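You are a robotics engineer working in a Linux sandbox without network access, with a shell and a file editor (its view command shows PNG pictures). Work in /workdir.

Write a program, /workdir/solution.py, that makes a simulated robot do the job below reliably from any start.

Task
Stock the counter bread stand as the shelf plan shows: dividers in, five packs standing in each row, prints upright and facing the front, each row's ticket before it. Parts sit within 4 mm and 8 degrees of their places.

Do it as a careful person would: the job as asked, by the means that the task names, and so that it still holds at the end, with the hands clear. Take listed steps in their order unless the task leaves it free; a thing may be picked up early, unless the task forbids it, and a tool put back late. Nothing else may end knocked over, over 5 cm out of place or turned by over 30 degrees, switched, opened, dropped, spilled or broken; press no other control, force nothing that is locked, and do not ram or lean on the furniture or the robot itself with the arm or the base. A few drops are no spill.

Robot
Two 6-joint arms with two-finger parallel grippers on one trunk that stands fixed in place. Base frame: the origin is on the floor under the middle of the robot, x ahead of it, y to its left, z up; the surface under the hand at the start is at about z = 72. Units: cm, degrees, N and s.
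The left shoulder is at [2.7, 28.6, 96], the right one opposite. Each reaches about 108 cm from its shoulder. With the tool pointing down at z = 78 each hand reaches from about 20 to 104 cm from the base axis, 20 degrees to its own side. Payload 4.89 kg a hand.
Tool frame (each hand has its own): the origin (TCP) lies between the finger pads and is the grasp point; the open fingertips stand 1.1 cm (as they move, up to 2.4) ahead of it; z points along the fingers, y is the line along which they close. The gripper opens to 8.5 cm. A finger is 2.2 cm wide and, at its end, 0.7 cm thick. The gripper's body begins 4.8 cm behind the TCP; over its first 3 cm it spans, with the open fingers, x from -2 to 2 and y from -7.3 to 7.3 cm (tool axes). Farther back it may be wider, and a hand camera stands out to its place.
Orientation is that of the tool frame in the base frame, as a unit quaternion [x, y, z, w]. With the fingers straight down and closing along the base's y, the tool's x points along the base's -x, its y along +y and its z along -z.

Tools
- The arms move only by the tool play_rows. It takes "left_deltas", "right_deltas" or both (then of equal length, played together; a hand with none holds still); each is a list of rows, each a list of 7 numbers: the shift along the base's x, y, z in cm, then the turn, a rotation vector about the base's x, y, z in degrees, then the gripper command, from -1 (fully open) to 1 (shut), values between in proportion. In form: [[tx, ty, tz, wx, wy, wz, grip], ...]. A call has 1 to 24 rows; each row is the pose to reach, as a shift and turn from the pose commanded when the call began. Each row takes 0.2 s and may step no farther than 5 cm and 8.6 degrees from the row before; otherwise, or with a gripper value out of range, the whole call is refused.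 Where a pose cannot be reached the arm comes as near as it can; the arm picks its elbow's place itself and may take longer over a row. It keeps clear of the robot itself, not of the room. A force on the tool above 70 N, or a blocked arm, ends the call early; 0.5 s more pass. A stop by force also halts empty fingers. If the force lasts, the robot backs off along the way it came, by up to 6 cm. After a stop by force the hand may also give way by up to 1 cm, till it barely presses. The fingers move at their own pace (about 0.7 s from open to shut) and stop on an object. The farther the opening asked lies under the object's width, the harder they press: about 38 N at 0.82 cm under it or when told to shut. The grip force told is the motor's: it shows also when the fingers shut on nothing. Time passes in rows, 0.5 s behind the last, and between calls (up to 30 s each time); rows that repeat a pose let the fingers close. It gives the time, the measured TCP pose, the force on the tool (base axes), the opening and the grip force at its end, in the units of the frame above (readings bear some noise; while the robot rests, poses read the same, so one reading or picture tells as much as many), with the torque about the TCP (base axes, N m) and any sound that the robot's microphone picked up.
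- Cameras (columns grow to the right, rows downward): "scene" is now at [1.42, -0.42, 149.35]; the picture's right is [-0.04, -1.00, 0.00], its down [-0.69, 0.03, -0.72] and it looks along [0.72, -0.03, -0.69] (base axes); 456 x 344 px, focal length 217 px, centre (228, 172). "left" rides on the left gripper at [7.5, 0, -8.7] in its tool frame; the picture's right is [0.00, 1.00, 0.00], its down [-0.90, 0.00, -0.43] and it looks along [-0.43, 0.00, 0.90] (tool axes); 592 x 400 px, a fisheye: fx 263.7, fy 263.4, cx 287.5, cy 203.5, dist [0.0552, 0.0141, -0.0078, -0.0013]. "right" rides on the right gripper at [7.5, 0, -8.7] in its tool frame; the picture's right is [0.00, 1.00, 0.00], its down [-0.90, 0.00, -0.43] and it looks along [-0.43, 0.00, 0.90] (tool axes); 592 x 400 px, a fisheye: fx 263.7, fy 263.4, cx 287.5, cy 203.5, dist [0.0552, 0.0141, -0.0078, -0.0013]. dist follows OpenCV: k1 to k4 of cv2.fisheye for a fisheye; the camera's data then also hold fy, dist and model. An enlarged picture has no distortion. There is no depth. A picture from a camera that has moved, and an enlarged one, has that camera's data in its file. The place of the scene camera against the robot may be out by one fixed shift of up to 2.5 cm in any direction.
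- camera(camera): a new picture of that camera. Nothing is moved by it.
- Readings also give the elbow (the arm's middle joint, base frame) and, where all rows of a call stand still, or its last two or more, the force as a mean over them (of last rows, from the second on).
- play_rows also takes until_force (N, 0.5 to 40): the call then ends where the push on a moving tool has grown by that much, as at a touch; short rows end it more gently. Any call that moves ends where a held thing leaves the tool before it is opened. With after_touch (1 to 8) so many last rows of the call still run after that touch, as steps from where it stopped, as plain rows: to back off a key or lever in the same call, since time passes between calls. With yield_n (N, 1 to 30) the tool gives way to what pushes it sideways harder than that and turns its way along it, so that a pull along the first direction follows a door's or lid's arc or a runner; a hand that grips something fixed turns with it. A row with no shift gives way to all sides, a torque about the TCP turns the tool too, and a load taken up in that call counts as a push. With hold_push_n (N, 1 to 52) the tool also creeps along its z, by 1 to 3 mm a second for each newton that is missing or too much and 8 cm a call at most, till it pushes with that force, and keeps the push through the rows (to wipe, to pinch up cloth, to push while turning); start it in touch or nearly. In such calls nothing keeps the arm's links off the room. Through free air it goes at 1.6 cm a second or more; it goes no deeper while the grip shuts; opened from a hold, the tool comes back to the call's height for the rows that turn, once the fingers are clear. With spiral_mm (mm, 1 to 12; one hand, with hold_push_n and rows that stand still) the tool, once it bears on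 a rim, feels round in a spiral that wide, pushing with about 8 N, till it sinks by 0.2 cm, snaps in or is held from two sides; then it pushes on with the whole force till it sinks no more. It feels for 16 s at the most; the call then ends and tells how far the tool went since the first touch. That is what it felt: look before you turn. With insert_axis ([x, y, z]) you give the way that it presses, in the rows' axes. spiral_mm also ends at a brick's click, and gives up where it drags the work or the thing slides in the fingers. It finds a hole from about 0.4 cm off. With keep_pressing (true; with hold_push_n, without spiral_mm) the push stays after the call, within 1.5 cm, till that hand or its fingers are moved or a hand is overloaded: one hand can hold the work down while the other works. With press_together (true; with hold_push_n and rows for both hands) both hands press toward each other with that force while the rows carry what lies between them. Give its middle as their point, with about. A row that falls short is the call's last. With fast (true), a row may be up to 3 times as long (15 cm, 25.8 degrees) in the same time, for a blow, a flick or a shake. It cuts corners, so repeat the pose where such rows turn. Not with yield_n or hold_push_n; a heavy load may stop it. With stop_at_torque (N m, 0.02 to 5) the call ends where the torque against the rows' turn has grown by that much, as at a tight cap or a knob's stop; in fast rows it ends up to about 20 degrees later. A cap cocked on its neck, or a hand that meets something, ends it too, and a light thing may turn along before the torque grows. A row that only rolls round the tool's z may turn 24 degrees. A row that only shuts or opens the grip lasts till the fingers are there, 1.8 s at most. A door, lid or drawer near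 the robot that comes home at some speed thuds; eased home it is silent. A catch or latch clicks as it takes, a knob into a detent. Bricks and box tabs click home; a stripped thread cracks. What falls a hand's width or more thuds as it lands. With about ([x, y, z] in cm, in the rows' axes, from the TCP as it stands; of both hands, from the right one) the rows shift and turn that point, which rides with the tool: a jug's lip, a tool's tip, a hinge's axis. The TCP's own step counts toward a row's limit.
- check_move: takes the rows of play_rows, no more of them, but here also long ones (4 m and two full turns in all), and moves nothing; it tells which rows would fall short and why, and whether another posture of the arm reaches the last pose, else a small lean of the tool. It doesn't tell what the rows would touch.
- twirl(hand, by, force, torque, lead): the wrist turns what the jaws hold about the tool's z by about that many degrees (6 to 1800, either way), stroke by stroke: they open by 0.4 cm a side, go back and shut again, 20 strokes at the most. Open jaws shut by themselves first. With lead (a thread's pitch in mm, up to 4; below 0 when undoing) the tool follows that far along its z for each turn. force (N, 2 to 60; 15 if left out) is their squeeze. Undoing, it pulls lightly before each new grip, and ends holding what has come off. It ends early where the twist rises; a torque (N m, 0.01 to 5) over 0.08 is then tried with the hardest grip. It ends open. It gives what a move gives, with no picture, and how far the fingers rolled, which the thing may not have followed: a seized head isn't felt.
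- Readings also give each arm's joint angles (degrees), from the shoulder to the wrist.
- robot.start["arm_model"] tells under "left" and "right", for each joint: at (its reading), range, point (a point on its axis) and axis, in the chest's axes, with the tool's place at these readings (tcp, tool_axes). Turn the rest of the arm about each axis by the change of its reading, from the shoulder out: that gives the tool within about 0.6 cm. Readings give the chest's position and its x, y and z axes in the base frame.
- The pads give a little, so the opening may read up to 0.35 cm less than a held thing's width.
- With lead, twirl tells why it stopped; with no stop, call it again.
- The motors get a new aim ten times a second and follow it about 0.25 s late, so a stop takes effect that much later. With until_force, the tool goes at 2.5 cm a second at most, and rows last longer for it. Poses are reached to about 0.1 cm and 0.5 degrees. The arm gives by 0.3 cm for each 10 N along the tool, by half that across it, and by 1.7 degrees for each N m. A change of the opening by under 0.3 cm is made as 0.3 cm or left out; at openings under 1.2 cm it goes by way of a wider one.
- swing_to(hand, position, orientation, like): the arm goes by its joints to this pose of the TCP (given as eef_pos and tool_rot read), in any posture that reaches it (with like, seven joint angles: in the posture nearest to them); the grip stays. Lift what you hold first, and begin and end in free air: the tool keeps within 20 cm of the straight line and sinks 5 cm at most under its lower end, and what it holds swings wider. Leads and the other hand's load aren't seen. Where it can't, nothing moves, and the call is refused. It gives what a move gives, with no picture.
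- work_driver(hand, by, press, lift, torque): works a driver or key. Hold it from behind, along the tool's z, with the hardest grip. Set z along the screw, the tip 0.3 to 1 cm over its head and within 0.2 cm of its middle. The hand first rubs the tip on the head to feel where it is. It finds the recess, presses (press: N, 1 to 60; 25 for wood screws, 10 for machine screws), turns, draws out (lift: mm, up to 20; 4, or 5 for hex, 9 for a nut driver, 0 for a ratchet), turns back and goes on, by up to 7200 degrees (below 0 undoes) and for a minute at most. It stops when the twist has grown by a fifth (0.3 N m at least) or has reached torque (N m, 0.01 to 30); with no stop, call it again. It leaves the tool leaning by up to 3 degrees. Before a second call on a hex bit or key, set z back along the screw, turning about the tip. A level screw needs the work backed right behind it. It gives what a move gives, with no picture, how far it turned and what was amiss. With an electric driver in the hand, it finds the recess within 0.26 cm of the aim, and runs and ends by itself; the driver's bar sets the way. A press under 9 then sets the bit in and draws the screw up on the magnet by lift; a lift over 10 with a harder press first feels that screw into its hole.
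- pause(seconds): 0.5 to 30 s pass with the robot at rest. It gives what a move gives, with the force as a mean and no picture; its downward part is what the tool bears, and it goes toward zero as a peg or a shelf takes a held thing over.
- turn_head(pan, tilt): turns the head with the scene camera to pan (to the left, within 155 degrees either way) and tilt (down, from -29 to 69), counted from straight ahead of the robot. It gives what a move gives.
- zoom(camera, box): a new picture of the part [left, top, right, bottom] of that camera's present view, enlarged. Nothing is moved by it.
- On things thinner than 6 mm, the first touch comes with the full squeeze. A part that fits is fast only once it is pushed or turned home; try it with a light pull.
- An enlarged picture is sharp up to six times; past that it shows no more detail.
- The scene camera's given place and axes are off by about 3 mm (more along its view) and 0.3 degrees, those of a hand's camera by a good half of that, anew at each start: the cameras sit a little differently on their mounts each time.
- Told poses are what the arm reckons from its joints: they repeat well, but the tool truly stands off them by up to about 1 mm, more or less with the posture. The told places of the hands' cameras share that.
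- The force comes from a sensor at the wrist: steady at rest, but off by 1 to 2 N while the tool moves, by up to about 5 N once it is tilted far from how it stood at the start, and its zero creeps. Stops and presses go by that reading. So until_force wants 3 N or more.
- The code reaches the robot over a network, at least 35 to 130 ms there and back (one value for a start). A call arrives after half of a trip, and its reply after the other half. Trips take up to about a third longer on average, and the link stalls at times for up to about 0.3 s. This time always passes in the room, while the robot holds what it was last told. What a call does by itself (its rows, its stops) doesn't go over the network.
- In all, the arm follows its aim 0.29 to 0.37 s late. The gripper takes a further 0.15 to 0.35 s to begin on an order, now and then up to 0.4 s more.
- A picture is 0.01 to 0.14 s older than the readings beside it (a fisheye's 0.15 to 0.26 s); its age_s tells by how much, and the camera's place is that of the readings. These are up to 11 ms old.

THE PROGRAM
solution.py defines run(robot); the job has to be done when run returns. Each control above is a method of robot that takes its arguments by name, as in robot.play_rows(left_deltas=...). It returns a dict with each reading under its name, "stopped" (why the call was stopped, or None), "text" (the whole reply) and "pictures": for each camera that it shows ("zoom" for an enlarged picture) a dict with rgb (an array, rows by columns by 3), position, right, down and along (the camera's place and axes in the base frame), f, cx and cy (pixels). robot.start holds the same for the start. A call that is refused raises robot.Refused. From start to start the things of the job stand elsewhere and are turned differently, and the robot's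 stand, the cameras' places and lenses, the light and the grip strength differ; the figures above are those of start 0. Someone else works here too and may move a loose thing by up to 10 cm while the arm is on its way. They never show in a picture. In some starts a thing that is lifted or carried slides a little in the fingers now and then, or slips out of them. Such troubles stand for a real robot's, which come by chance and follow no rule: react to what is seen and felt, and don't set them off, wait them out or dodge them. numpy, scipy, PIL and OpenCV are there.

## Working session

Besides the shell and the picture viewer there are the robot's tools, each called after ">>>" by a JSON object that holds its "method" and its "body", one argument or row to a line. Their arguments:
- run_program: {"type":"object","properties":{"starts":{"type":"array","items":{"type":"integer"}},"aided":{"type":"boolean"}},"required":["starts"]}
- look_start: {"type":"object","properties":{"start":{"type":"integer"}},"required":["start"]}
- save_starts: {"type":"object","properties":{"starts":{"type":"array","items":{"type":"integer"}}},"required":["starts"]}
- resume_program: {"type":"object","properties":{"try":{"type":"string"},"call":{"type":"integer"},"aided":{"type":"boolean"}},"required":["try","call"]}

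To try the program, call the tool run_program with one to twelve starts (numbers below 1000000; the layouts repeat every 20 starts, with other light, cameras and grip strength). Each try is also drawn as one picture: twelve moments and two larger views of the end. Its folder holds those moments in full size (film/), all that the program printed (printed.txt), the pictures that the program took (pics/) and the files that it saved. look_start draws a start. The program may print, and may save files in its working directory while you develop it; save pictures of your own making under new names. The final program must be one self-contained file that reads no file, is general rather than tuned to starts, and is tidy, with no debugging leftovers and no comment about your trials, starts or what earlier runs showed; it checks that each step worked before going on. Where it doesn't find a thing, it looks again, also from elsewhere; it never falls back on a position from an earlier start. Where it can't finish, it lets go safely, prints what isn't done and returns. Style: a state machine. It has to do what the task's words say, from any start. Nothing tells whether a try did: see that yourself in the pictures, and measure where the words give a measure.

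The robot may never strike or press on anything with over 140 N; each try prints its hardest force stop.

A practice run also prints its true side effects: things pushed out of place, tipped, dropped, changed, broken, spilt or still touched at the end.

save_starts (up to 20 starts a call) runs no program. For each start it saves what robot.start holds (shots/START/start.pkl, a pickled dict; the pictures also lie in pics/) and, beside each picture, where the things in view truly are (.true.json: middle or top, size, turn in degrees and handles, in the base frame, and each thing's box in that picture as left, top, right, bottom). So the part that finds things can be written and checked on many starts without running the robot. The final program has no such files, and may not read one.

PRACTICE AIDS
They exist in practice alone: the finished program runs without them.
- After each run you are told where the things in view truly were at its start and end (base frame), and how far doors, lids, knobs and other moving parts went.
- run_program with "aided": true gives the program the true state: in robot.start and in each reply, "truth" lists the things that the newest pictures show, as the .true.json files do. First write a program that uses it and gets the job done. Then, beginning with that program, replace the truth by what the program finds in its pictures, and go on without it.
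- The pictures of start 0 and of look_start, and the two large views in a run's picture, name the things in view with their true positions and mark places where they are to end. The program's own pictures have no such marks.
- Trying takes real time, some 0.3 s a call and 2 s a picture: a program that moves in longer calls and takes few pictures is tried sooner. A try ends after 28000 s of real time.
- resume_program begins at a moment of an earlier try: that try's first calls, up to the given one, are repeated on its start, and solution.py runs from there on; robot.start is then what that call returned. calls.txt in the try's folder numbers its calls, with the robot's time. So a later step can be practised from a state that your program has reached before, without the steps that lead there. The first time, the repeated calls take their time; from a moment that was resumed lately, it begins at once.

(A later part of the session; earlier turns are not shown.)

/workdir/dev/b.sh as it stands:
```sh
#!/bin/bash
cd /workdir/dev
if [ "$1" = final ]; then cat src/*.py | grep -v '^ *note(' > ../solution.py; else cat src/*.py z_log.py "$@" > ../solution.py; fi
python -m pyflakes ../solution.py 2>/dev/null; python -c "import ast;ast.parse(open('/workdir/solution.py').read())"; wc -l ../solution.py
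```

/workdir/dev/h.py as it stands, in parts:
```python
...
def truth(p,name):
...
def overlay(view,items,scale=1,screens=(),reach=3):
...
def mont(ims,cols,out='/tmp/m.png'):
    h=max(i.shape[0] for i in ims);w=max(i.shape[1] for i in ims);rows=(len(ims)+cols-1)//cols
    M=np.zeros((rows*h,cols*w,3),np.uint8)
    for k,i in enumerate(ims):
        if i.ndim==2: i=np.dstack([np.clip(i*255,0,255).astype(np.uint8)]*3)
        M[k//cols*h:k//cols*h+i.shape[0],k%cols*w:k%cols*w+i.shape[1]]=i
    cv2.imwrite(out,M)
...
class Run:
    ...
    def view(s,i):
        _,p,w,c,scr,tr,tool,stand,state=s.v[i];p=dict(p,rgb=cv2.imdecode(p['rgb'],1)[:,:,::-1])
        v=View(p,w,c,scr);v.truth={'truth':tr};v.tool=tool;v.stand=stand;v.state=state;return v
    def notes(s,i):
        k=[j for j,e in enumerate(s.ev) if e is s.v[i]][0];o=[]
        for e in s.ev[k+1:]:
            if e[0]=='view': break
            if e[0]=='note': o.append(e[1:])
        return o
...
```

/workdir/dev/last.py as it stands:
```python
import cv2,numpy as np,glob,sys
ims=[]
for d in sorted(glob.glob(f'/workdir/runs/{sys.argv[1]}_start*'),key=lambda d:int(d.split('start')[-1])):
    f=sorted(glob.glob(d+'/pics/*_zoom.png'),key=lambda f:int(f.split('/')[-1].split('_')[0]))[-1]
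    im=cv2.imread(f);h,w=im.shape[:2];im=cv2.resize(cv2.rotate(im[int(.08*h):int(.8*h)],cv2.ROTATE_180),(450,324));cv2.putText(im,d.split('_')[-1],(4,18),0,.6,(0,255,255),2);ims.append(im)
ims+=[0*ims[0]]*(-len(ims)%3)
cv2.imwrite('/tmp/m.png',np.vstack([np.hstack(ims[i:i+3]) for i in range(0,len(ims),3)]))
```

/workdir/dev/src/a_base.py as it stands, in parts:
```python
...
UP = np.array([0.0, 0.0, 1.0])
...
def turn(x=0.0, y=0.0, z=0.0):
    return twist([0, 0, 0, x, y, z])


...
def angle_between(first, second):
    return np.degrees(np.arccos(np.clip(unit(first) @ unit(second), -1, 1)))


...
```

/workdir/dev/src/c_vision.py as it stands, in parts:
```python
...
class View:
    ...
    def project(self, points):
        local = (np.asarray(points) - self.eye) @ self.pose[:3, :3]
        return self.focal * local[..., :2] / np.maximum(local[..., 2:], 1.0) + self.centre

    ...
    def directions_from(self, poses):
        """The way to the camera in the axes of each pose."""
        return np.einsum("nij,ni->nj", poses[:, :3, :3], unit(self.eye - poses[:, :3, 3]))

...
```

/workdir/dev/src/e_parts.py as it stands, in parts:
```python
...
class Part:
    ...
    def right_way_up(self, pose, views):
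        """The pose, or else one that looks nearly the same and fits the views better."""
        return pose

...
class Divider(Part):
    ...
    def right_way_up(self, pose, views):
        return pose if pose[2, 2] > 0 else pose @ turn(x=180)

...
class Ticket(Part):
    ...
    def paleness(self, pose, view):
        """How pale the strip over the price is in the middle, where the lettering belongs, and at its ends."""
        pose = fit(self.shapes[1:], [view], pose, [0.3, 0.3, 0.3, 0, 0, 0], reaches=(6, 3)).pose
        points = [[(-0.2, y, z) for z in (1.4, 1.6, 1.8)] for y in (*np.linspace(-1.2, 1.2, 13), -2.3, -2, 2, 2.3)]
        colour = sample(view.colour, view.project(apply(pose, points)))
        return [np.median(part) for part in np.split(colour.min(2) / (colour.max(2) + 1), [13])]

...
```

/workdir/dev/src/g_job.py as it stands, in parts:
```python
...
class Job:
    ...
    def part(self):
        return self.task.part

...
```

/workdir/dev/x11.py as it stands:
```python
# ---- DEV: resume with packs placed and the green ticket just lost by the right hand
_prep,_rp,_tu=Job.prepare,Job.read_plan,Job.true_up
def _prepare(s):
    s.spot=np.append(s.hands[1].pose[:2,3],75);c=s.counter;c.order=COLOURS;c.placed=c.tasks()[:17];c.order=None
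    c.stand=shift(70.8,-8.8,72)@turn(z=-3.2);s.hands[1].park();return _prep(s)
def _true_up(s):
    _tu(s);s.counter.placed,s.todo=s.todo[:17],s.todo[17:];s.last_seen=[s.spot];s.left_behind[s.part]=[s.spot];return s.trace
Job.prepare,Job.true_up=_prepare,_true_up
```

```bash
cd /workdir/dev; sed -n 235,309p src/e_parts.py; cat h.py; cat v.py
```

```text
    def is_in(self, seat, pose):
        """Whether it stands on its place, however it leans."""
        foot = untwist(inverse(self.as_set_down(seat)) @ self.as_set_down(pose))
        return bool(np.all(np.abs([*foot[:3], *roll_and_lean(pose), foot[5]]) < (1.1, 0.9, 0.6, 8, 38, 9)))


class Ticket(Part):
    half = np.array([0.2, 2.8, 2.2])
    grips = ([Grip(grip_pose((0, 0, 0.3), 0.4, yaw, tilt), 0.4, 1.8, 0.0)
              for yaw in (-90, 90) for tilt in (0, -15, 15, -30, 30, 45)]
             + [Grip(grip_pose((0, 0, 1.0), 0, 0, tilt) @ shift(z=1.8), 5.6, 6.6, 5.3, 4)
                for tilt in (-15, -25, -35, -45)])
    edge_grips = ([Grip(turn(y=side * slant) @ grip_pose((0, 0, -0.7), 5.6, yaw, 0), 5.6, 6.8, 5.3)
                   for side in (-1, 1) for slant in (75, 90, 120) for yaw in (0, 180)]
                  + [Grip(turn(y=side) @ grip_pose((0, y, -0.7), 4.4, yaw, 0), 4.4, 5.6, 4.1, 3)
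                     for side in (-90, 90) for y in (-2.1, 0, 2.1) for yaw in (-90, 90)]
                  + [Grip(turn(x=side * slant) @ grip_pose((0, 0, 1.65), 0.4, yaw, 0), 0.4, 1.8, 0.0)
                     for side in (-1, 1) for slant in (90, 135) for yaw in (-90, 90)])
    least_evidence = 7
    play_in_hand, play_in_seat = [0.05, 0.25, 1, 1, 1, 1], [0.2, 0.4, 0.4, 6, 5, 1.5]
    entry, push, let_go = shift(z=2.8), 6, 0.9
    way_down = [(shift(z=2.0), 0.2), (shift(z=-0.4), 0.15)]
    probes = [shift(x, y) for x, y in ((0, 0), (0, 0.2), (0, -0.2), (0.17, 0), (-0.17, 0))]
    glance, stray_glances = 38, [38, 13]

    def __init__(self, colour):
        self.name, self.colour = f"{colour} ticket", colour
        self.shapes = [Shape((colour, "yellow"), cuboid((-0.2, -2.8, -1.1), self.half), points=4),
                       Shape("yellow", plate(-2.58, 2.58, -1.1, 1.0, -0.2))]
        across = np.linspace(-2.8, 2.8, 9)
        edges = [cuboid((-0.2, y, z), (0.2, y + 1.4, z + 0.01)) for y in across[:-1:2] for z in (-2.2, 2.2)]
        self.skin = Skin(Shape(colour, *edges, tiles(across, np.linspace(-2.2, 2.2, 7), 0.2),
                               tiles(across, (1.05, 1.6, 2.2), -0.2), tiles(across, (-2.2, -1.6, -1.05), -0.2)),
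                         Shape("yellow", tiles(0.92 * across, np.linspace(-1.05, 1.05, 4), -0.2)))

    def fit_in_hand(self, view, guess):
        """In the hand no holder hides its foot."""
        whole = Shape((self.colour, "yellow"), cuboid(-self.half, self.half), points=4)
        return fit([whole], [view], guess, self.play_in_hand, reaches=FAR, hinge=1.2)

    def paleness(self, pose, view):
        """How pale the strip over the price is in the middle, where the lettering belongs, and at its ends."""
        pose = fit(self.shapes[1:], [view], pose, [0.3, 0.3, 0.3, 0, 0, 0], reaches=(6, 3)).pose
        points = [[(-0.2, y, z) for z in (1.4, 1.6, 1.8)] for y in (*np.linspace(-1.2, 1.2, 13), -2.3, -2, 2, 2.3)]
        colour = sample(view.colour, view.project(apply(pose, points)))
        return [np.median(part) for part in np.split(colour.min(2) / (colour.max(2) + 1), [13])]

    def right_way_up(self, pose, views):
        view = min(views, key=lambda view: view.directions_from(pose[None])[0, 0])
        return max((pose, pose @ turn(x=180)), key=lambda way: self.paleness(way, view)[0])

    def lacks_lettering(self, pose, view):
        middle, ends = self.paleness(pose, view)
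        return view.directions_from(pose[None])[0, 0] < -0.4 and middle < ends + 0.05

    def clues(self, view):
        spots = [spot for paint in ("yellow", self.colour) for spot in view.spots(paint, TABLE_Z + 3, 10)]
        return [pose[:3, 3] for pose in self.sightings(view)] + spots

    def sightings(self, view, expected=None):
        """The ticket with its price in view, or from any side if it is where it was expected."""
        def along(pose, x, z):
            return apply(pose, [(x, y, z) for y in np.linspace(-2.3, 2.3, 12)])

        guesses = [] if expected is None else [expected @ turn(z=yaw) for yaw in (0, -12, 12)]
        fits = search(self.shapes, view, guesses, 1.5, [0.5, 0.5, 0.05, 0, 1.5, 4])
        if not distinct(fits, 0.5, 0):
            guesses = headed_all_ways(view.spots("yellow", TABLE_Z + 3, 4), np.eye(4), 15)
            guesses = [guess for guess in guesses if apply(inverse(guess), view.eye)[0] < -2]
            fits = [found for found in search(self.shapes, view, guesses, 2.5, [2, 2, 0.05, 0, 1, 10], tries=24)
                    if view.painted("yellow", along(found.pose, -0.2, 0.3)) > 0.3]
        fits = [found for found in fits if view.painted(self.colour, along(found.pose, -0.1, 2.1)) > 0.2]
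        return distinct(fits, 0.5, 4.0)[:1]


# dev harness
import pickle,glob,time,sys,os
for _f in sorted(glob.glob('/workdir/dev/src/*.py')): exec(compile(open(_f).read(),_f,'exec'))
note=lambda *a:None
np.set_printoptions(suppress=True,linewidth=220,precision=2)
ST=(1,3,4,8,10,11)
def wp(picture):
    pixels = cv2.GaussianBlur(picture["rgb"], (0, 0), 2).reshape(-1, 3)
    low, high = np.percentile(pixels.min(1), [75, 95])
    return np.median(pixels[(pixels.min(1) >= low) & (pixels.min(1) <= high)], axis=0)
def load(s): return pickle.load(open(f'/workdir/runs/009_start{s}/log.pkl','rb'))
def truth(p,name):
    o=[]
    for t in p['truth']:
        if name in t['name']:
            P=shift(*t['centre'])@turn(z=t['yaw']+90)
            if 'stand' in t['name']: P[2,3]=72
            if 'pack' in t['name']: P=P@turn(y=90-t['tilt'])
            o.append(P)
    return o
def overlay(view,items,scale=1,screens=(),reach=3):
    im=np.clip(view.colour*200,0,255).astype(np.uint8)[:,:,::-1].copy()
    im=cv2.resize(im,None,fx=scale,fy=scale,interpolation=cv2.INTER_CUBIC)
    Q=lambda q:tuple(np.round(16*((q+.5)*scale-.5)).astype(int).tolist())
    for shape,pose in items:
        a,b=shape.contour(apply(inverse(pose),view.eye))
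        for u,v in zip(view.project(apply(pose,a)),view.project(apply(pose,b))): cv2.line(im,Q(u),Q(v),(0,0,255),1,cv2.LINE_AA,4)
        for e in Outline(shape,pose,view,reach,screens).edges: cv2.circle(im,Q(e),14,(0,255,255),-1,cv2.LINE_AA,4)
    return im
def mont(ims,cols,out='/tmp/m.png'):
    h=max(i.shape[0] for i in ims);w=max(i.shape[1] for i in ims);rows=(len(ims)+cols-1)//cols
    M=np.zeros((rows*h,cols*w,3),np.uint8)
    for k,i in enumerate(ims):
        if i.ndim==2: i=np.dstack([np.clip(i*255,0,255).astype(np.uint8)]*3)
        M[k//cols*h:k//cols*h+i.shape[0],k%cols*w:k%cols*w+i.shape[1]]=i
    cv2.imwrite(out,M)
def err(P,T): return untwist(inverse(levelled(T))@P@inverse(T)@levelled(T))
def old(run):
    L=pickle.load(open(f'/workdir/runs/{run}/log.pkl','rb'))
    for p in L:
        if 'tcp' in p:
            T=shift(*p['tcp']);T[:3,:3]=Rotation.from_quat(p['q']).as_matrix();p['tool']=T
    return L
def resid(v,items,k=10,screens=(),reach=5):
    im=overlay(v,[])
    for sh,P in items:
        o=Outline(sh,P,v,reach,screens)
        for e,n,r in zip(o.edges,o.normals,o.misses(P)): cv2.line(im,tuple(e.round().astype(int).tolist()),tuple((e-k*r*n).round().astype(int).tolist()),(0,0,255) if r<0 else (0,255,0))
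    return im
PADSCR=[(turn(z=a),(-3,4.85,-2.3),(3,9,0.85)) for a in (0,180)]
def padcal(L,idx,side):
    w=wp(L[idx[1]]);comp=dict(L[idx[0]]);comp['rgb']=np.max([L[i]['rgb'] for i in idx],0)
    v=View(comp,w,np.eye(4));m=twist(np.mean([untwist(inverse(L[i]['hands'][side][0])@View(L[i],w,np.eye(4)).pose) for i in idx],0));v.pose=m
    v.screens=[(turn(z=a),(-3,4.85,-5),(3,9,0.85)) for a in (0,180)]+[(np.eye(4),(-1.3,-9,-2.7),(0,9,-2.3))]
    f=fit([OPEN_PADS],[v],np.eye(4),[.2,.2,.2,.2,.2,.2],reaches=(16,8,5,3))
    return w,inverse(m)@inverse(f.pose)@m
def calviews(s):
    L=load(s);C={'left':padcal(L,(6,7,8),'left'),'right':padcal(L,(12,13,14),'right'),'scene':(wp(L[4]),np.eye(4))}
    for p in L: p['view']=View(p,*C[p['cam']],gripper_boxes(*p['hands'][p['cam']]) if p['cam']!='scene' else ())
    return L
def modelfit(build,x0,sig,obs,rounds=4,reaches=(8,5,3)):
    """obs: (view, guess, spread, screens)"""
    x=np.array(x0,float);n=len(x)
    for rd in range(rounds):
        sh=build(x);D=[build(x+0.01*e) for e in np.eye(n)]
        A=np.diag(1/np.array(sig)**2);b=(x-x0)/np.array(sig)**2;out=[];rms=[]
        for v,G,sp,scr in obs:
            f=fit(sh,[v],G,sp,scr,reaches);out.append(f);J=[];R=[];piv=levelled(G);rest=inverse(piv)@G;off=untwist(inverse(piv)@f.pose@inverse(rest))
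            for k,s in enumerate(sh):
                o=Outline(s,f.pose,v,4,scr)
                if not len(o.points): continue
                d=s.ends-s.starts;t=np.clip(((o.points[:,None]-s.starts)*d).sum(2)/((d*d).sum(1)+1e-12),0,1)
                e=np.linalg.norm(s.starts+t[...,None]*d-o.points[:,None],axis=2).argmin(1);t=t[np.arange(len(e)),e][:,None]
                r=o.misses(f.pose);cols=[(o.misses(piv@twist(off+0.01*a)@rest)-r)/.01 for a in np.eye(6)]
                for dd in D:
                    o.points=dd[k].starts[e]*(1-t)+dd[k].ends[e]*t;cols.append((o.misses(f.pose)-r)/.01)
                J.append(np.column_stack(cols));R.append(r)
            if not J: continue
            J=np.vstack(J);R=np.concatenate(R);W=J.T/(1+R**2)/4;H=W@J;g=W@R;sp=np.maximum(sp,1e-3)
            H[:6,:6]+=np.diag(sp**-2.);g[:6]+=off/sp**2;K=H[6:,:6]@np.linalg.inv(H[:6,:6])
            A+=H[6:,6:]-K@H[:6,6:];b+=g[6:]-K@g[:6];rms.append(np.median(abs(R)))
        x-=np.linalg.solve(A,b);print(rd,x,'med',np.mean(rms).round(2),'share',np.mean([f.share for f in out]).round(2))
    print('sd',np.sqrt(np.diag(np.linalg.inv(A))))
    return x,out
def scenecal(L):
    T=truth(L[6],'stand')[0];S=fit([STAND,SLOTS],[L[i]['view'] for i in (6,7,8,12,13,14)],T,[.5,.5,0,0,0,1]).pose
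    V=[L[i]['view'] for i in range(1,6)]
    f=fit([STAND],V,slide(STAND,V[0],S,4).pose,[1.5,1.5,1.5,0,0,.3],reaches=(16,10,5,3))
    for i in range(6): L[i]['view'].pose=S@inverse(f.pose)@L[i]['view'].pose
    return S,f
def mosaic(L):
    ref=L[4]['view'];v=View(L[4],np.ones(3),np.eye(4));v.pose=ref.pose;v.centre=ref.centre+[450,220];v.size=np.array([1400,620])
    g=np.stack(np.meshgrid(np.arange(1400),np.arange(620)),-1);v.colour=np.zeros((620,1400,3),np.float32)
    for i in (0,1,2,5,3,4):
        u=L[i]['view'];q=(g-v.centre)/v.focal*u.focal+u.centre;ok=np.all((q>1)&(q<u.size-2),-1);v.colour[ok]=sample(u.colour,q)[ok]
    return v
class Run:
    def __init__(s,name):
        s.ev=pickle.load(open(glob.glob(f'/workdir/runs/{name}/log.pkl')[0],'rb'));s.v=[e for e in s.ev if e[0]=='view'];s.calls={e[1]:e[3] for e in s.ev if e[0]=='call'}
    def view(s,i):
        _,p,w,c,scr,tr,tool,stand,state=s.v[i];p=dict(p,rgb=cv2.imdecode(p['rgb'],1)[:,:,::-1])
        v=View(p,w,c,scr);v.truth={'truth':tr};v.tool=tool;v.stand=stand;v.state=state;return v
    def notes(s,i):
        k=[j for j,e in enumerate(s.ev) if e is s.v[i]][0];o=[]
        for e in s.ev[k+1:]:
            if e[0]=='view': break
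            if e[0]=='note': o.append(e[1:])
        return o
NAMES={'green':'soft roll pack','blue':'milk roll pack','pink':'bean roll pack'}
def packviews():
    "(tag, view, colour, true loose packs)"
    for r in ('015_start12','015_start1','015_start8','013_start7'):
        R=Run(r);first=None;done=collections.Counter()
        for i,e in enumerate(R.v):
            n=[x[1] for k in (i,i+1) if k<len(R.v) for x in R.notes(k) if x[0]=='part']
            if e[8] in('find','approach') and e[1]['f']<500 and (n and 'pack' in n[0][0] or r=='015_start1' and 90<i<97):
                v=R.view(i);c=n[0][0].split()[0] if n else 'blue';T=[t for t in truth(v.truth,NAMES[c]) if t[2,3]<76.5]
                if n and n[0][2][2,3]>76.5: continue
                if c=='pink':
                    if T: first=T[0]
                    if first is None: continue
                    T=[shift(*(5.17*k*levelled(first)[:3,0]))@first for k in range(5)];k=min(range(5),key=lambda k:apart(T[k],n[0][2])[0]);T=T[k:]
                if T: yield (r,i,e[8]),v,c,T
exec(open('/workdir/dev/h.py').read())
R=Run(sys.argv[1]);sc=float(sys.argv[2]);ims=[]
for i in map(int,sys.argv[3:]):
    v=R.view(i);it=[]
    for tag,a in R.notes(i):
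        if tag=='stand': it.append((STAND,a[1]))
        if tag=='part':
            n=a[0].split();P=Divider() if n[0]=='divider' else {'pack':Pack,'ticket':Ticket}[n[1]](n[0]);it+=[(s,a[2]) for s in P.shapes]
    im=overlay(v,it if not os.environ.get('RAW') else [],sc);cv2.putText(im,f'{i} {v.state}',(5,20),0,.6,(255,0,255),2);ims.append(im)
mont(ims,min(len(ims),int(os.environ.get('C',3))))
```

```bash
cd /workdir/dev; cat > t94.py <<'E'
exec(open('/workdir/dev/h.py').read())
ims=[]
for r in ('030_start40','027_start19','039_start80'):
    R=Run(r)
    for i,e in enumerate(R.v):
        n=[x[1] for x in R.notes(i) if x[0]=='part' and 'ticket' in x[1][0]] if e[8] in('trace','check_offer') else []
        if n and n[0][1]>7:
            name,share,P=n[0];part=Ticket(name.split()[0]);V=[R.view(j) for j in(i-2,i-1,i) if R.v[j][8]==e[8]]
            Q=part.right_way_up(P,V);tilt=angle_between(Q[:3,2],UP)
            if tilt>115:
                print(r,i,e[8],name,share,Q[:3,3],tilt,[float(v.directions_from(P[None])[0,0]) for v in V],[[np.round(part.paleness(w,v),2) for w in (Q,Q@turn(x=180))] for v in V])
                print([(t['name'],t['centre'],t['yaw'],t['tilt']) for t in (V[-1].truth['truth'] or []) if 'ticket' in t['name']])
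                for v in (V+V)[:3]:
                    im=overlay(v,[(s,Q) for s in part.shapes[1:]],3);c=(v.project(Q[:3,3])*3).astype(int)
                    ims.append(im[max(c[1]-150,0):c[1]+150,max(c[0]-150,0):c[0]+150])
mont(ims,3)
E
python t94.py
```

```text
030_start40 93 trace blue ticket 10.31177950020359 [ 64.   -11.04  75.47] 169.15102939291756 [0.014129571602574713, -0.6548745253396105, 0.1360140568688722] [[array([0.22, 0.21], dtype=float32), array([0.26, 0.23], dtype=float32)], [array([0.3 , 0.12], dtype=float32), array([0.11, 0.13], dtype=float32)], [array([0.04, 0.06], dtype=float32), array([0.2 , 0.19], dtype=float32)]]
[]
027_start19 56 trace pink ticket 15.729128566476843 [ 90.5  -38.62  72.27] 127.88885293237121 [0.36821430072116557, 0.0008025340751068866, 0.5675972072026314] [[array([0.18, 0.18], dtype=float32), array([0.12, 0.13], dtype=float32)], [array([0.18, 0.18], dtype=float32), array([0.17, 0.18], dtype=float32)], [array([0.21, 0.21], dtype=float32), array([0.15, 0.17], dtype=float32)]]
[('soft roll ticket', [60.9, 3.1, 75.0], -87.0, 0), ('milk roll ticket', [61.4, -9.5, 75.0], -88.0, 0)]
039_start80 139 check_offer pink ticket 22.970441005443963 [ 67.93   0.06 102.52] 132.43896499511317 [0.38218107980095195, 0.4997960499532442, -0.3852800016368945] [[array([0.21, 0.21], dtype=float32), array([0.22, 0.25], dtype=float32)], [array([0.26, 0.22], dtype=float32), array([0.21, 0.23], dtype=float32)], [array([0.26, 0.26], dtype=float32), array([0.13, 0.14], dtype=float32)]]
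[]
```

View /tmp/m.png

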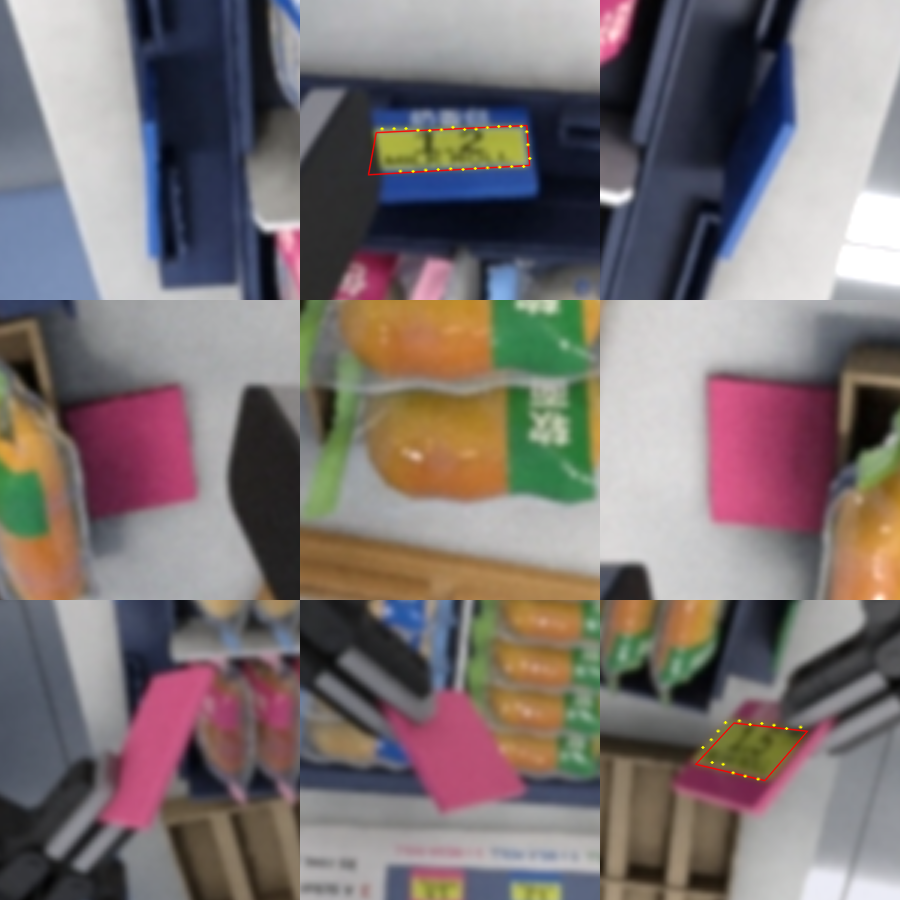

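```bash
cd /workdir/dev; ./b.sh x11.py; cat k.py; python last.py 047
```

```text
2085 ../solution.py
# compact log: k.py RUN [from to]
import sys,re,glob
for d in sorted(glob.glob('/workdir/runs/%s/res.txt'%sys.argv[1])):
    o=[d.split('/')[3]];lo,hi=(map(int,sys.argv[2:4]) if len(sys.argv)>2 else (0,1e9));call=0
    for l in open(d):
        w=l.split()
        if l[0]!=' ' and 'call' in w: call=int(w[w.index('call')+1])
        if not lo<=call<=hi: continue
        if l[0]!=' ':
            if w[0] in('prepare','survey','read_plan','true_up','choose','judge','enter','real','feel_wall','release','aim') or (w[0]=='END' and 'divider' not in l): continue
            o.append(l.strip() if w[0]=='END' else ('\n' if w[0] in('approach','lost') else '')+w[0]+('@%d'%call if w[0] in('approach','lost') else ''))
        elif w[0]=='view': v=w[1]
        elif w[0]=='part':
            m=re.match(r' +part (\w+ ?[a-z]*) (\S+) at \[(.*?)\] roll,lean \[(.*?)\] yaw (\S+)(?: err \[(.*?)\].*tilt (\d+))?',l)
            f=lambda s,n=0:','.join('%.*f'%(n,float(x)) for x in s.split())
            o.append('{v%s %s (%s) r%s y%s%s}'%(v,f(m[2],1),f(m[3]),f(m[4]),f(m[5]),' e%.1f t%s'%(sum(float(x)**2 for x in m[6].split())**.5,m[7]) if m[6] else ''))
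        elif w[0] in('leg','seize','drag','DROP','sag','wall','THUD','revised','disturbed','shown','INJ'): o.append('<'+re.sub(r' +',' ',' '.join(w[:9 if w[0] in('shown','INJ') else 6 if w[0] in('leg','drag','revised','disturbed') else 4 if w[0]=='seize' else 2]))+'>')
    print(*o)
```

View /tmp/m.png

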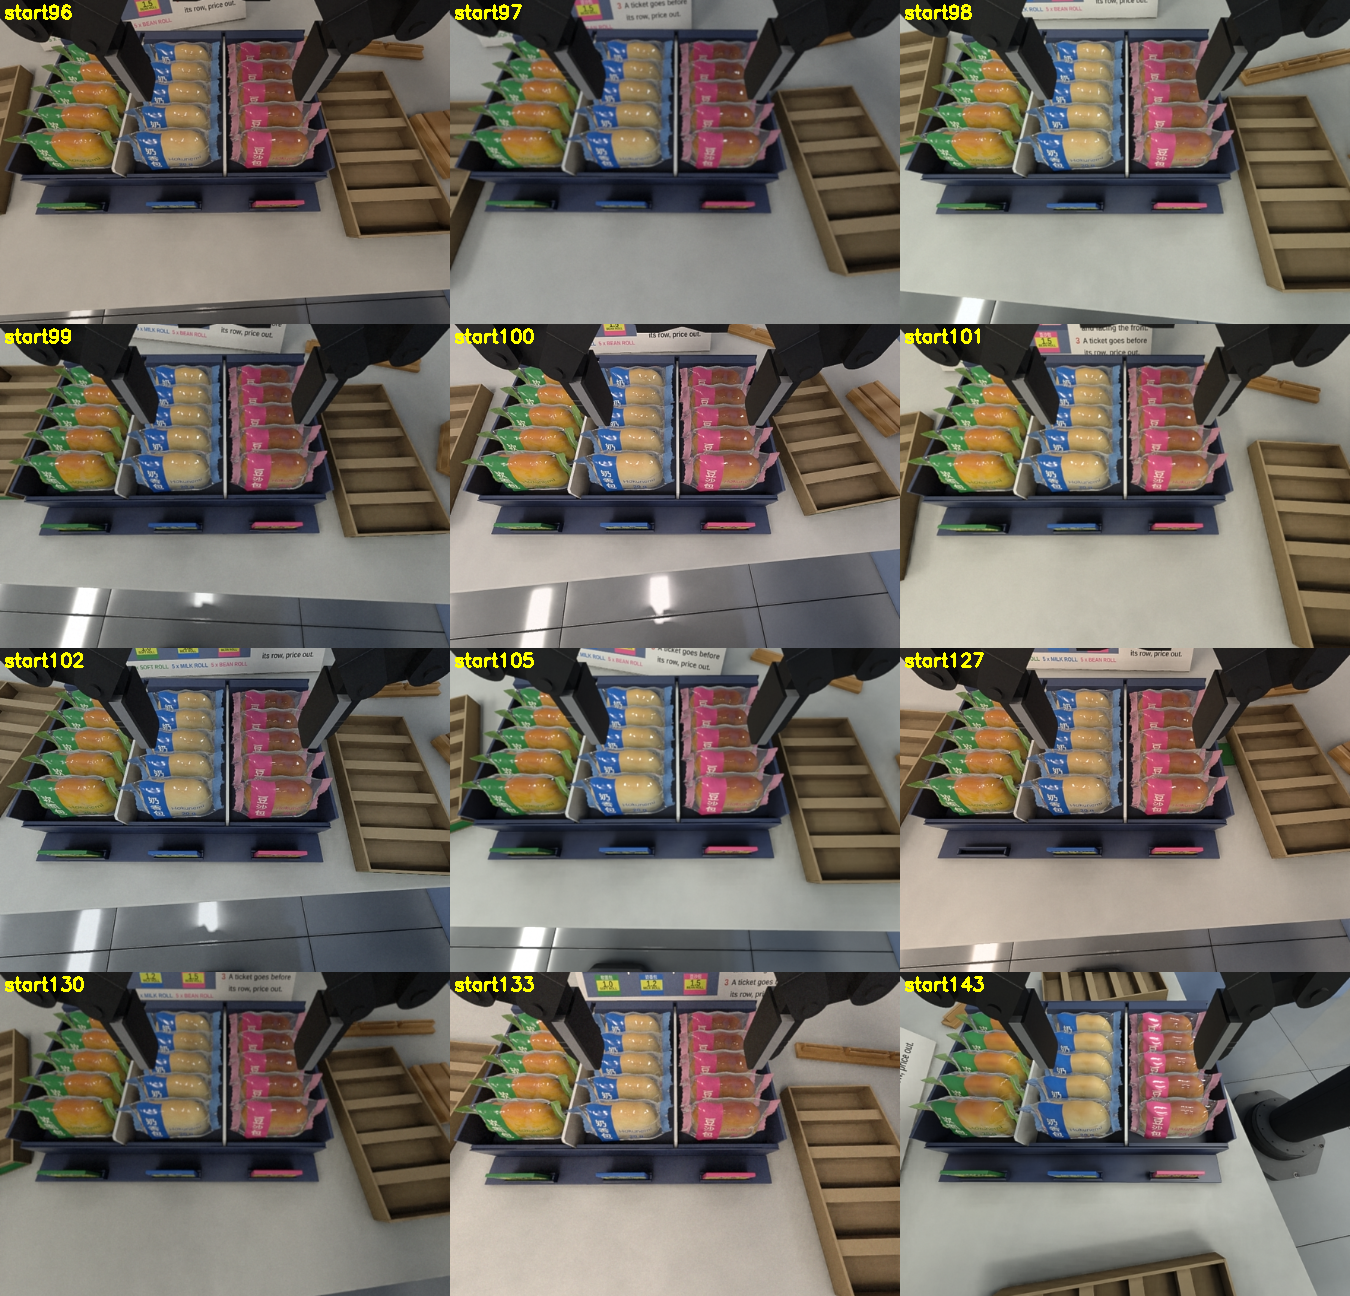

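>>> {"method": "resume_program", "body": {
  "try": "047_start127",
  "call": 447,
  "aided": true
}}

```text
start 127: the program ran to its end; ended at 1310 s after 129 calls; force stops 0; side effects: none; picture: runs/050_start127/film.png
truly, at the start (base frame, cm): counter bread stand middle [70.8, -8.8, 76.0], turned -93.0 degrees; row divider middle [68.4, -53.5, 75.3], turned -70.0 degrees; row divider middle [69.6, -56.9, 75.3], turned -70.0 degrees; fresh soft roll pack middle [59.9, -40.7, 75.7], turned -88.0 degrees; fresh soft roll pack middle [65.1, -40.4, 75.7], turned -87.0 degrees; fresh soft roll pack middle [70.3, -40.1, 75.7], turned -87.0 degrees; fresh soft roll pack middle [75.5, -39.9, 75.7], turned -88.0 degrees; fresh soft roll pack middle [80.6, -39.6, 75.7], turned -88.0 degrees; soft roll ticket middle [88.4, -49.8, 75.0], turned -86.0 degrees; fresh milk roll pack middle [64.6, 37.5, 75.7], turned -98.0 degrees; fresh milk roll pack middle [69.7, 36.8, 75.7], turned -98.0 degrees; fresh milk roll pack middle [74.9, 36.1, 75.7], turned -98.0 degrees; fresh milk roll pack middle [80.0, 35.4, 75.7], turned -98.0 degrees; fresh milk roll pack middle [85.1, 34.8, 75.7], turned -99.0 degrees; milk roll ticket middle [87.3, -34.6, 75.0], turned -86.0 degrees; fresh bean roll pack middle [62.9, 25.1, 75.7], turned -98.0 degrees
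truly, at the end (base frame, cm): counter bread stand middle [70.8, -8.8, 76.0], turned -93.0 degrees; row divider middle [73.1, -2.6, 76.9], turned -93.0 degrees; row divider middle [72.3, -15.2, 76.9], turned -93.0 degrees; fresh soft roll pack middle [80.2, 3.2, 77.7], turned -93.0 degrees; fresh soft roll pack middle [76.6, 3.3, 77.7], turned -92.0 degrees; fresh soft roll pack middle [73.0, 3.6, 77.7], turned -92.0 degrees; fresh soft roll pack middle [69.4, 3.9, 77.7], turned -92.0 degrees; fresh soft roll pack middle [65.8, 4.1, 77.7], turned -91.0 degrees; soft roll ticket middle [59.3, 4.4, 75.0], turned -93.0 degrees; fresh milk roll pack middle [79.5, -9.2, 77.7], turned -93.0 degrees; fresh milk roll pack middle [75.9, -9.0, 77.7], turned -91.0 degrees; fresh milk roll pack middle [72.3, -8.9, 77.7], turned -91.0 degrees; fresh milk roll pack middle [68.7, -8.7, 77.7], turned -92.0 degrees; fresh milk roll pack middle [65.1, -8.4, 77.7], turned -92.0 degrees; milk roll ticket middle [58.5, -8.1, 75.0], turned -94.0 degrees; fresh bean roll pack middle [78.8, -21.9, 77.7], turned -93.0 degrees
The stand is stocked.
```

```bash
cd /workdir/dev; python k.py '050_start127'; python slips.py 047
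```

```text
050_start127 trace {v10 7.0 (2,-23,2) r-5,-14 y-171 e2.5 t90} {v13 39.6 (4,-22,0) r1,-88 y-175 e0.2 t90} 
approach@52 <leg right 36 15.93 0.0 0.0> grasp <seize 0.58 4.39 18.3> carry check_offer {v16 0.0 (13,-3,35) r0,-32 y-6} take_over <seize 0.0 5.59 18.6> carry align {v17 0.9 (-12,6,14) r-0,-2 y-0 e0.1 t1} insert verify {v18 0.9 (-12,13,3) r-0,-2 y0 e0.2 t0} tick_off find 
approach@90 <leg right 0 0.41 0.0 0> {v20 1.0 (17,-25,3) r-0,-1 y9 e0.1 t0} grasp <seize 0.0 0.41 36.8> carry align {v21 0.9 (-12,-1,14) r-1,-0 y0 e0.1 t1} insert verify {v22 0.9 (-12,0,3) r0,-2 y-0 e0.2 t0} tick_off find 
approach@107 <leg right 0 0.22 0.0 0> {v24 1.0 (19,-32,3) r0,-0 y9} grasp <seize 0.0 0.41 36.8> carry align {v25 0.9 (-12,-14,14) r0,-0 y0} insert verify {v26 0.6 (-12,-13,3) r-0,-2 y-0} tick_off inspect <disturbed []> finish END divider (2.0 6.3 4.9 y0 t0) (1.8 -6.3 4.9 y0 t0)
start96 [] scene []
start97 [] scene []
start98 [] scene []
start99 [] scene []
start100 [435] scene []
start101 [] scene ['077', '084']
start102 [] scene []
start105 [] scene []
start127 [491, 506, 520, 549, 556, 564, 571, 579, 587] scene ['527']
start130 [] scene []
start133 [478, 491] scene []
start143 [] scene ['075', '257']
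```

View /workdir/runs/050_start127/film.png

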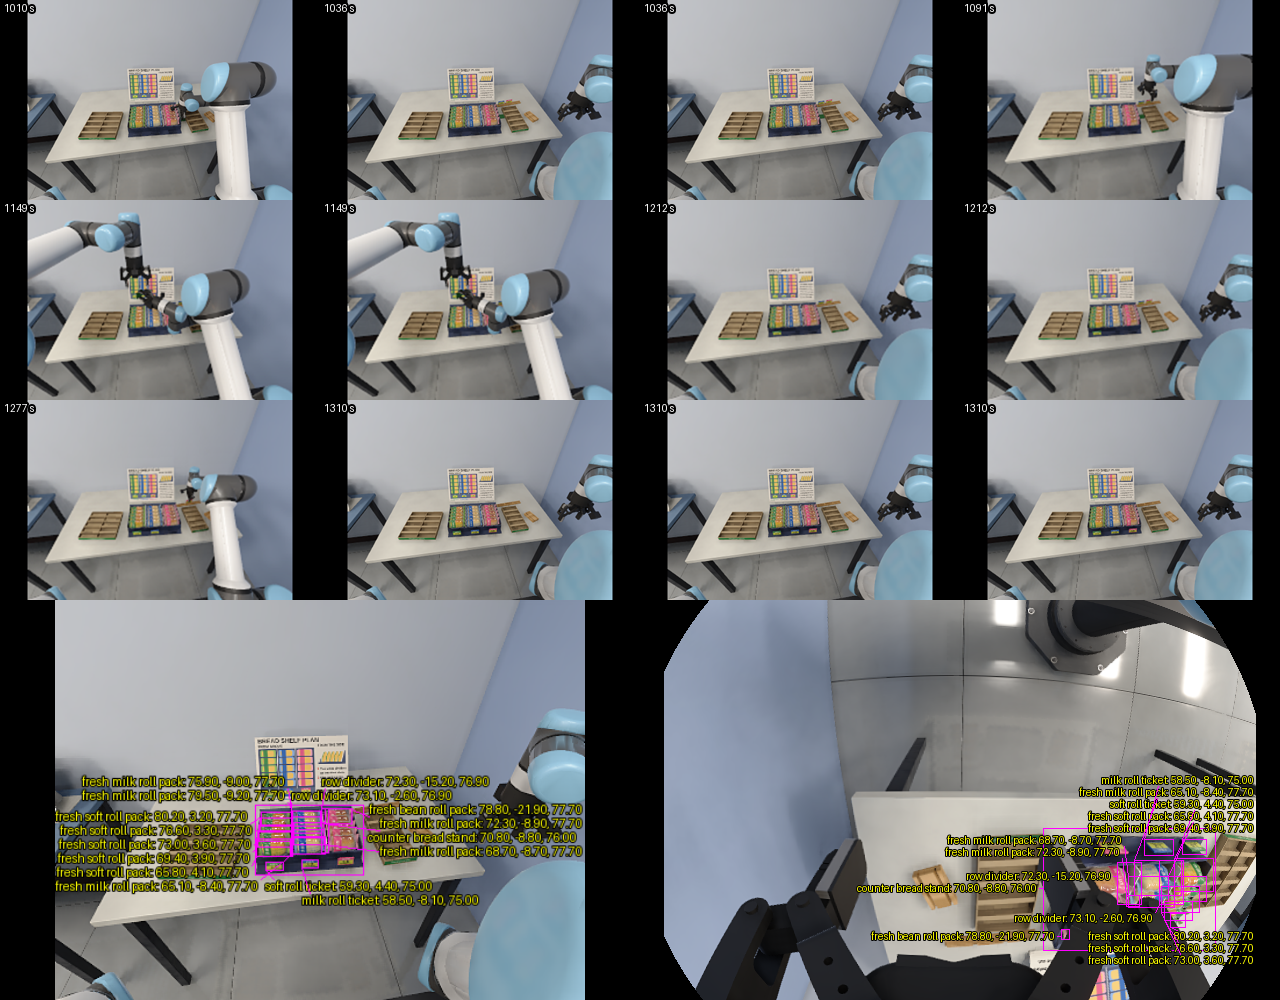

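```bash
cd /workdir/dev; cat x_drop.py x6.py; cat slips.py last.py
```

```text
# ---- DEV: injected drops
_RNG=[None];_PLAN=[None]
def _plan(job):
    if _PLAN[0] is None:
        r=_RNG[0]=np.random.default_rng(int(job.link.robot.start['pictures']['scene']['rgb'].sum())+SEED)
        _PLAN[0]=WHEN(r);_w('   dropplan',_PLAN[0])
    return _PLAN[0]
AT=lambda r,L:r.uniform(1,12) if r.random()<.6 else r.uniform(10,25)
_carry=Job.carry
def _dcarry(self):
    k=20-len(self.todo)
    if k not in _plan(self): return _carry(self)
    _PLAN[0].remove(k);r=_RNG[0];hand=self.hand
    hand.go(shift(z=3)@hand.pose,1)
    def play(poses,opening=None,**o):
        d=np.cumsum([apart(a,b)[0] for a,b in zip([hand.pose]+poses,poses)])
        at=AT(r,d[-1])
        j=min(int(np.searchsorted(d,at)),20);origin=hand.pose;g=[1-2*x/FULL_OPENING for x in(hand.asked,self.leg.grip.width+.9)]
        rows=[[*(p-origin)[:3,3].tolist(),*untwist(p@inverse(origin))[3:].tolist(),g[i>=j]] for i,p in enumerate((poses+poses[-1:]*3)[:j+3])]
        self.link.call('play_rows',**{hand.side+'_deltas':rows});self.link.call('pause',seconds=1);hand.grip(hand.asked);_w('   DROP',at,d[-1]);return 'x'
    hand.play=lambda *a,**k:(hand.__dict__.pop('play'),play(*a,**k))[1]
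    hand.travel(self.lookout())
    return self.lost
Job.carry=_dcarry
SEED=3
WHEN=lambda r:[2,4,7,9,12,13,14]
AT=lambda r,L:r.uniform(7,14)
_tasks=Counter.tasks
Counter.tasks=lambda s:(lambda T:T[:12]+T[17:]+T[12:17])(_tasks(s))
_choose=Job.choose
Job.choose=lambda s:None if len(s.todo)<=5 else _choose(s)
# finds look-rounds (three pictures from about the same height, 100 degrees apart) in runs without a log
import glob,json,sys,numpy as np,cv2
ims=[]
for d in sorted(glob.glob(f'/workdir/runs/{sys.argv[1]}_start*'),key=lambda d:int(d.split('start')[-1])):
    fs=sorted(glob.glob(d+'/pics/*_zoom.json'),key=lambda f:int(f.split('/')[-1].split('_')[0]))
    J=[json.load(open(f)) for f in fs];n=[int(f.split('/')[-1].split('_')[0]) for f in fs]
    yaw=[np.degrees(np.arctan2(-j['right'][0],j['right'][1])) for j in J];hits=[]
    for i in range(len(J)-2):
        if J[i]['position'][2]<130 and abs(yaw[i]+100)<14 and ((abs(yaw[i+1])<14 and abs(yaw[i+2]-100)<14 and n[i+2]-n[i]<9) or (abs(yaw[i+1]-100)<8 and abs(yaw[i]+100)<8 and n[i+1]-n[i]<5 and n[i]>45)):
            if not hits or n[i]-hits[-1]>10:
                im=cv2.resize(cv2.imread(fs[i].replace('json','png')),(300,300));cv2.putText(im,f"{d.split('start')[-1]}:{n[i]}",(4,18),0,.6,(0,255,255),2);ims.append(im)
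            hits.append(n[i])
    print(d.split('_')[-1],hits[:9],'scene',[f.split('/')[-1][:3] for f in sorted(glob.glob(d+'/pics/*_scene.png'))][2:])
    if len(hits)>9: ims=ims[:len(ims)-sum(1 for a,b in zip(hits,hits[1:]) if b-a>10 and b>=hits[9])]
ims=ims[:16];ims+=[0*ims[0]]*(-len(ims)%4)
cv2.imwrite('/tmp/m.png',np.vstack([np.hstack(ims[i:i+4]) for i in range(0,len(ims),4)]))
import cv2,numpy as np,glob,sys
ims=[]
for d in sorted(glob.glob(f'/workdir/runs/{sys.argv[1]}_start*'),key=lambda d:int(d.split('start')[-1])):
    f=sorted(glob.glob(d+'/pics/*_zoom.png'),key=lambda f:int(f.split('/')[-1].split('_')[0]))[-1]
    im=cv2.imread(f);h,w=im.shape[:2];im=cv2.resize(cv2.rotate(im[int(.08*h):int(.8*h)],cv2.ROTATE_180),(450,324));cv2.putText(im,d.split('_')[-1],(4,18),0,.6,(0,255,255),2);ims.append(im)
ims+=[0*ims[0]]*(-len(ims)%3)
cv2.imwrite('/tmp/m.png',np.vstack([np.hstack(ims[i:i+3]) for i in range(0,len(ims),3)]))
```

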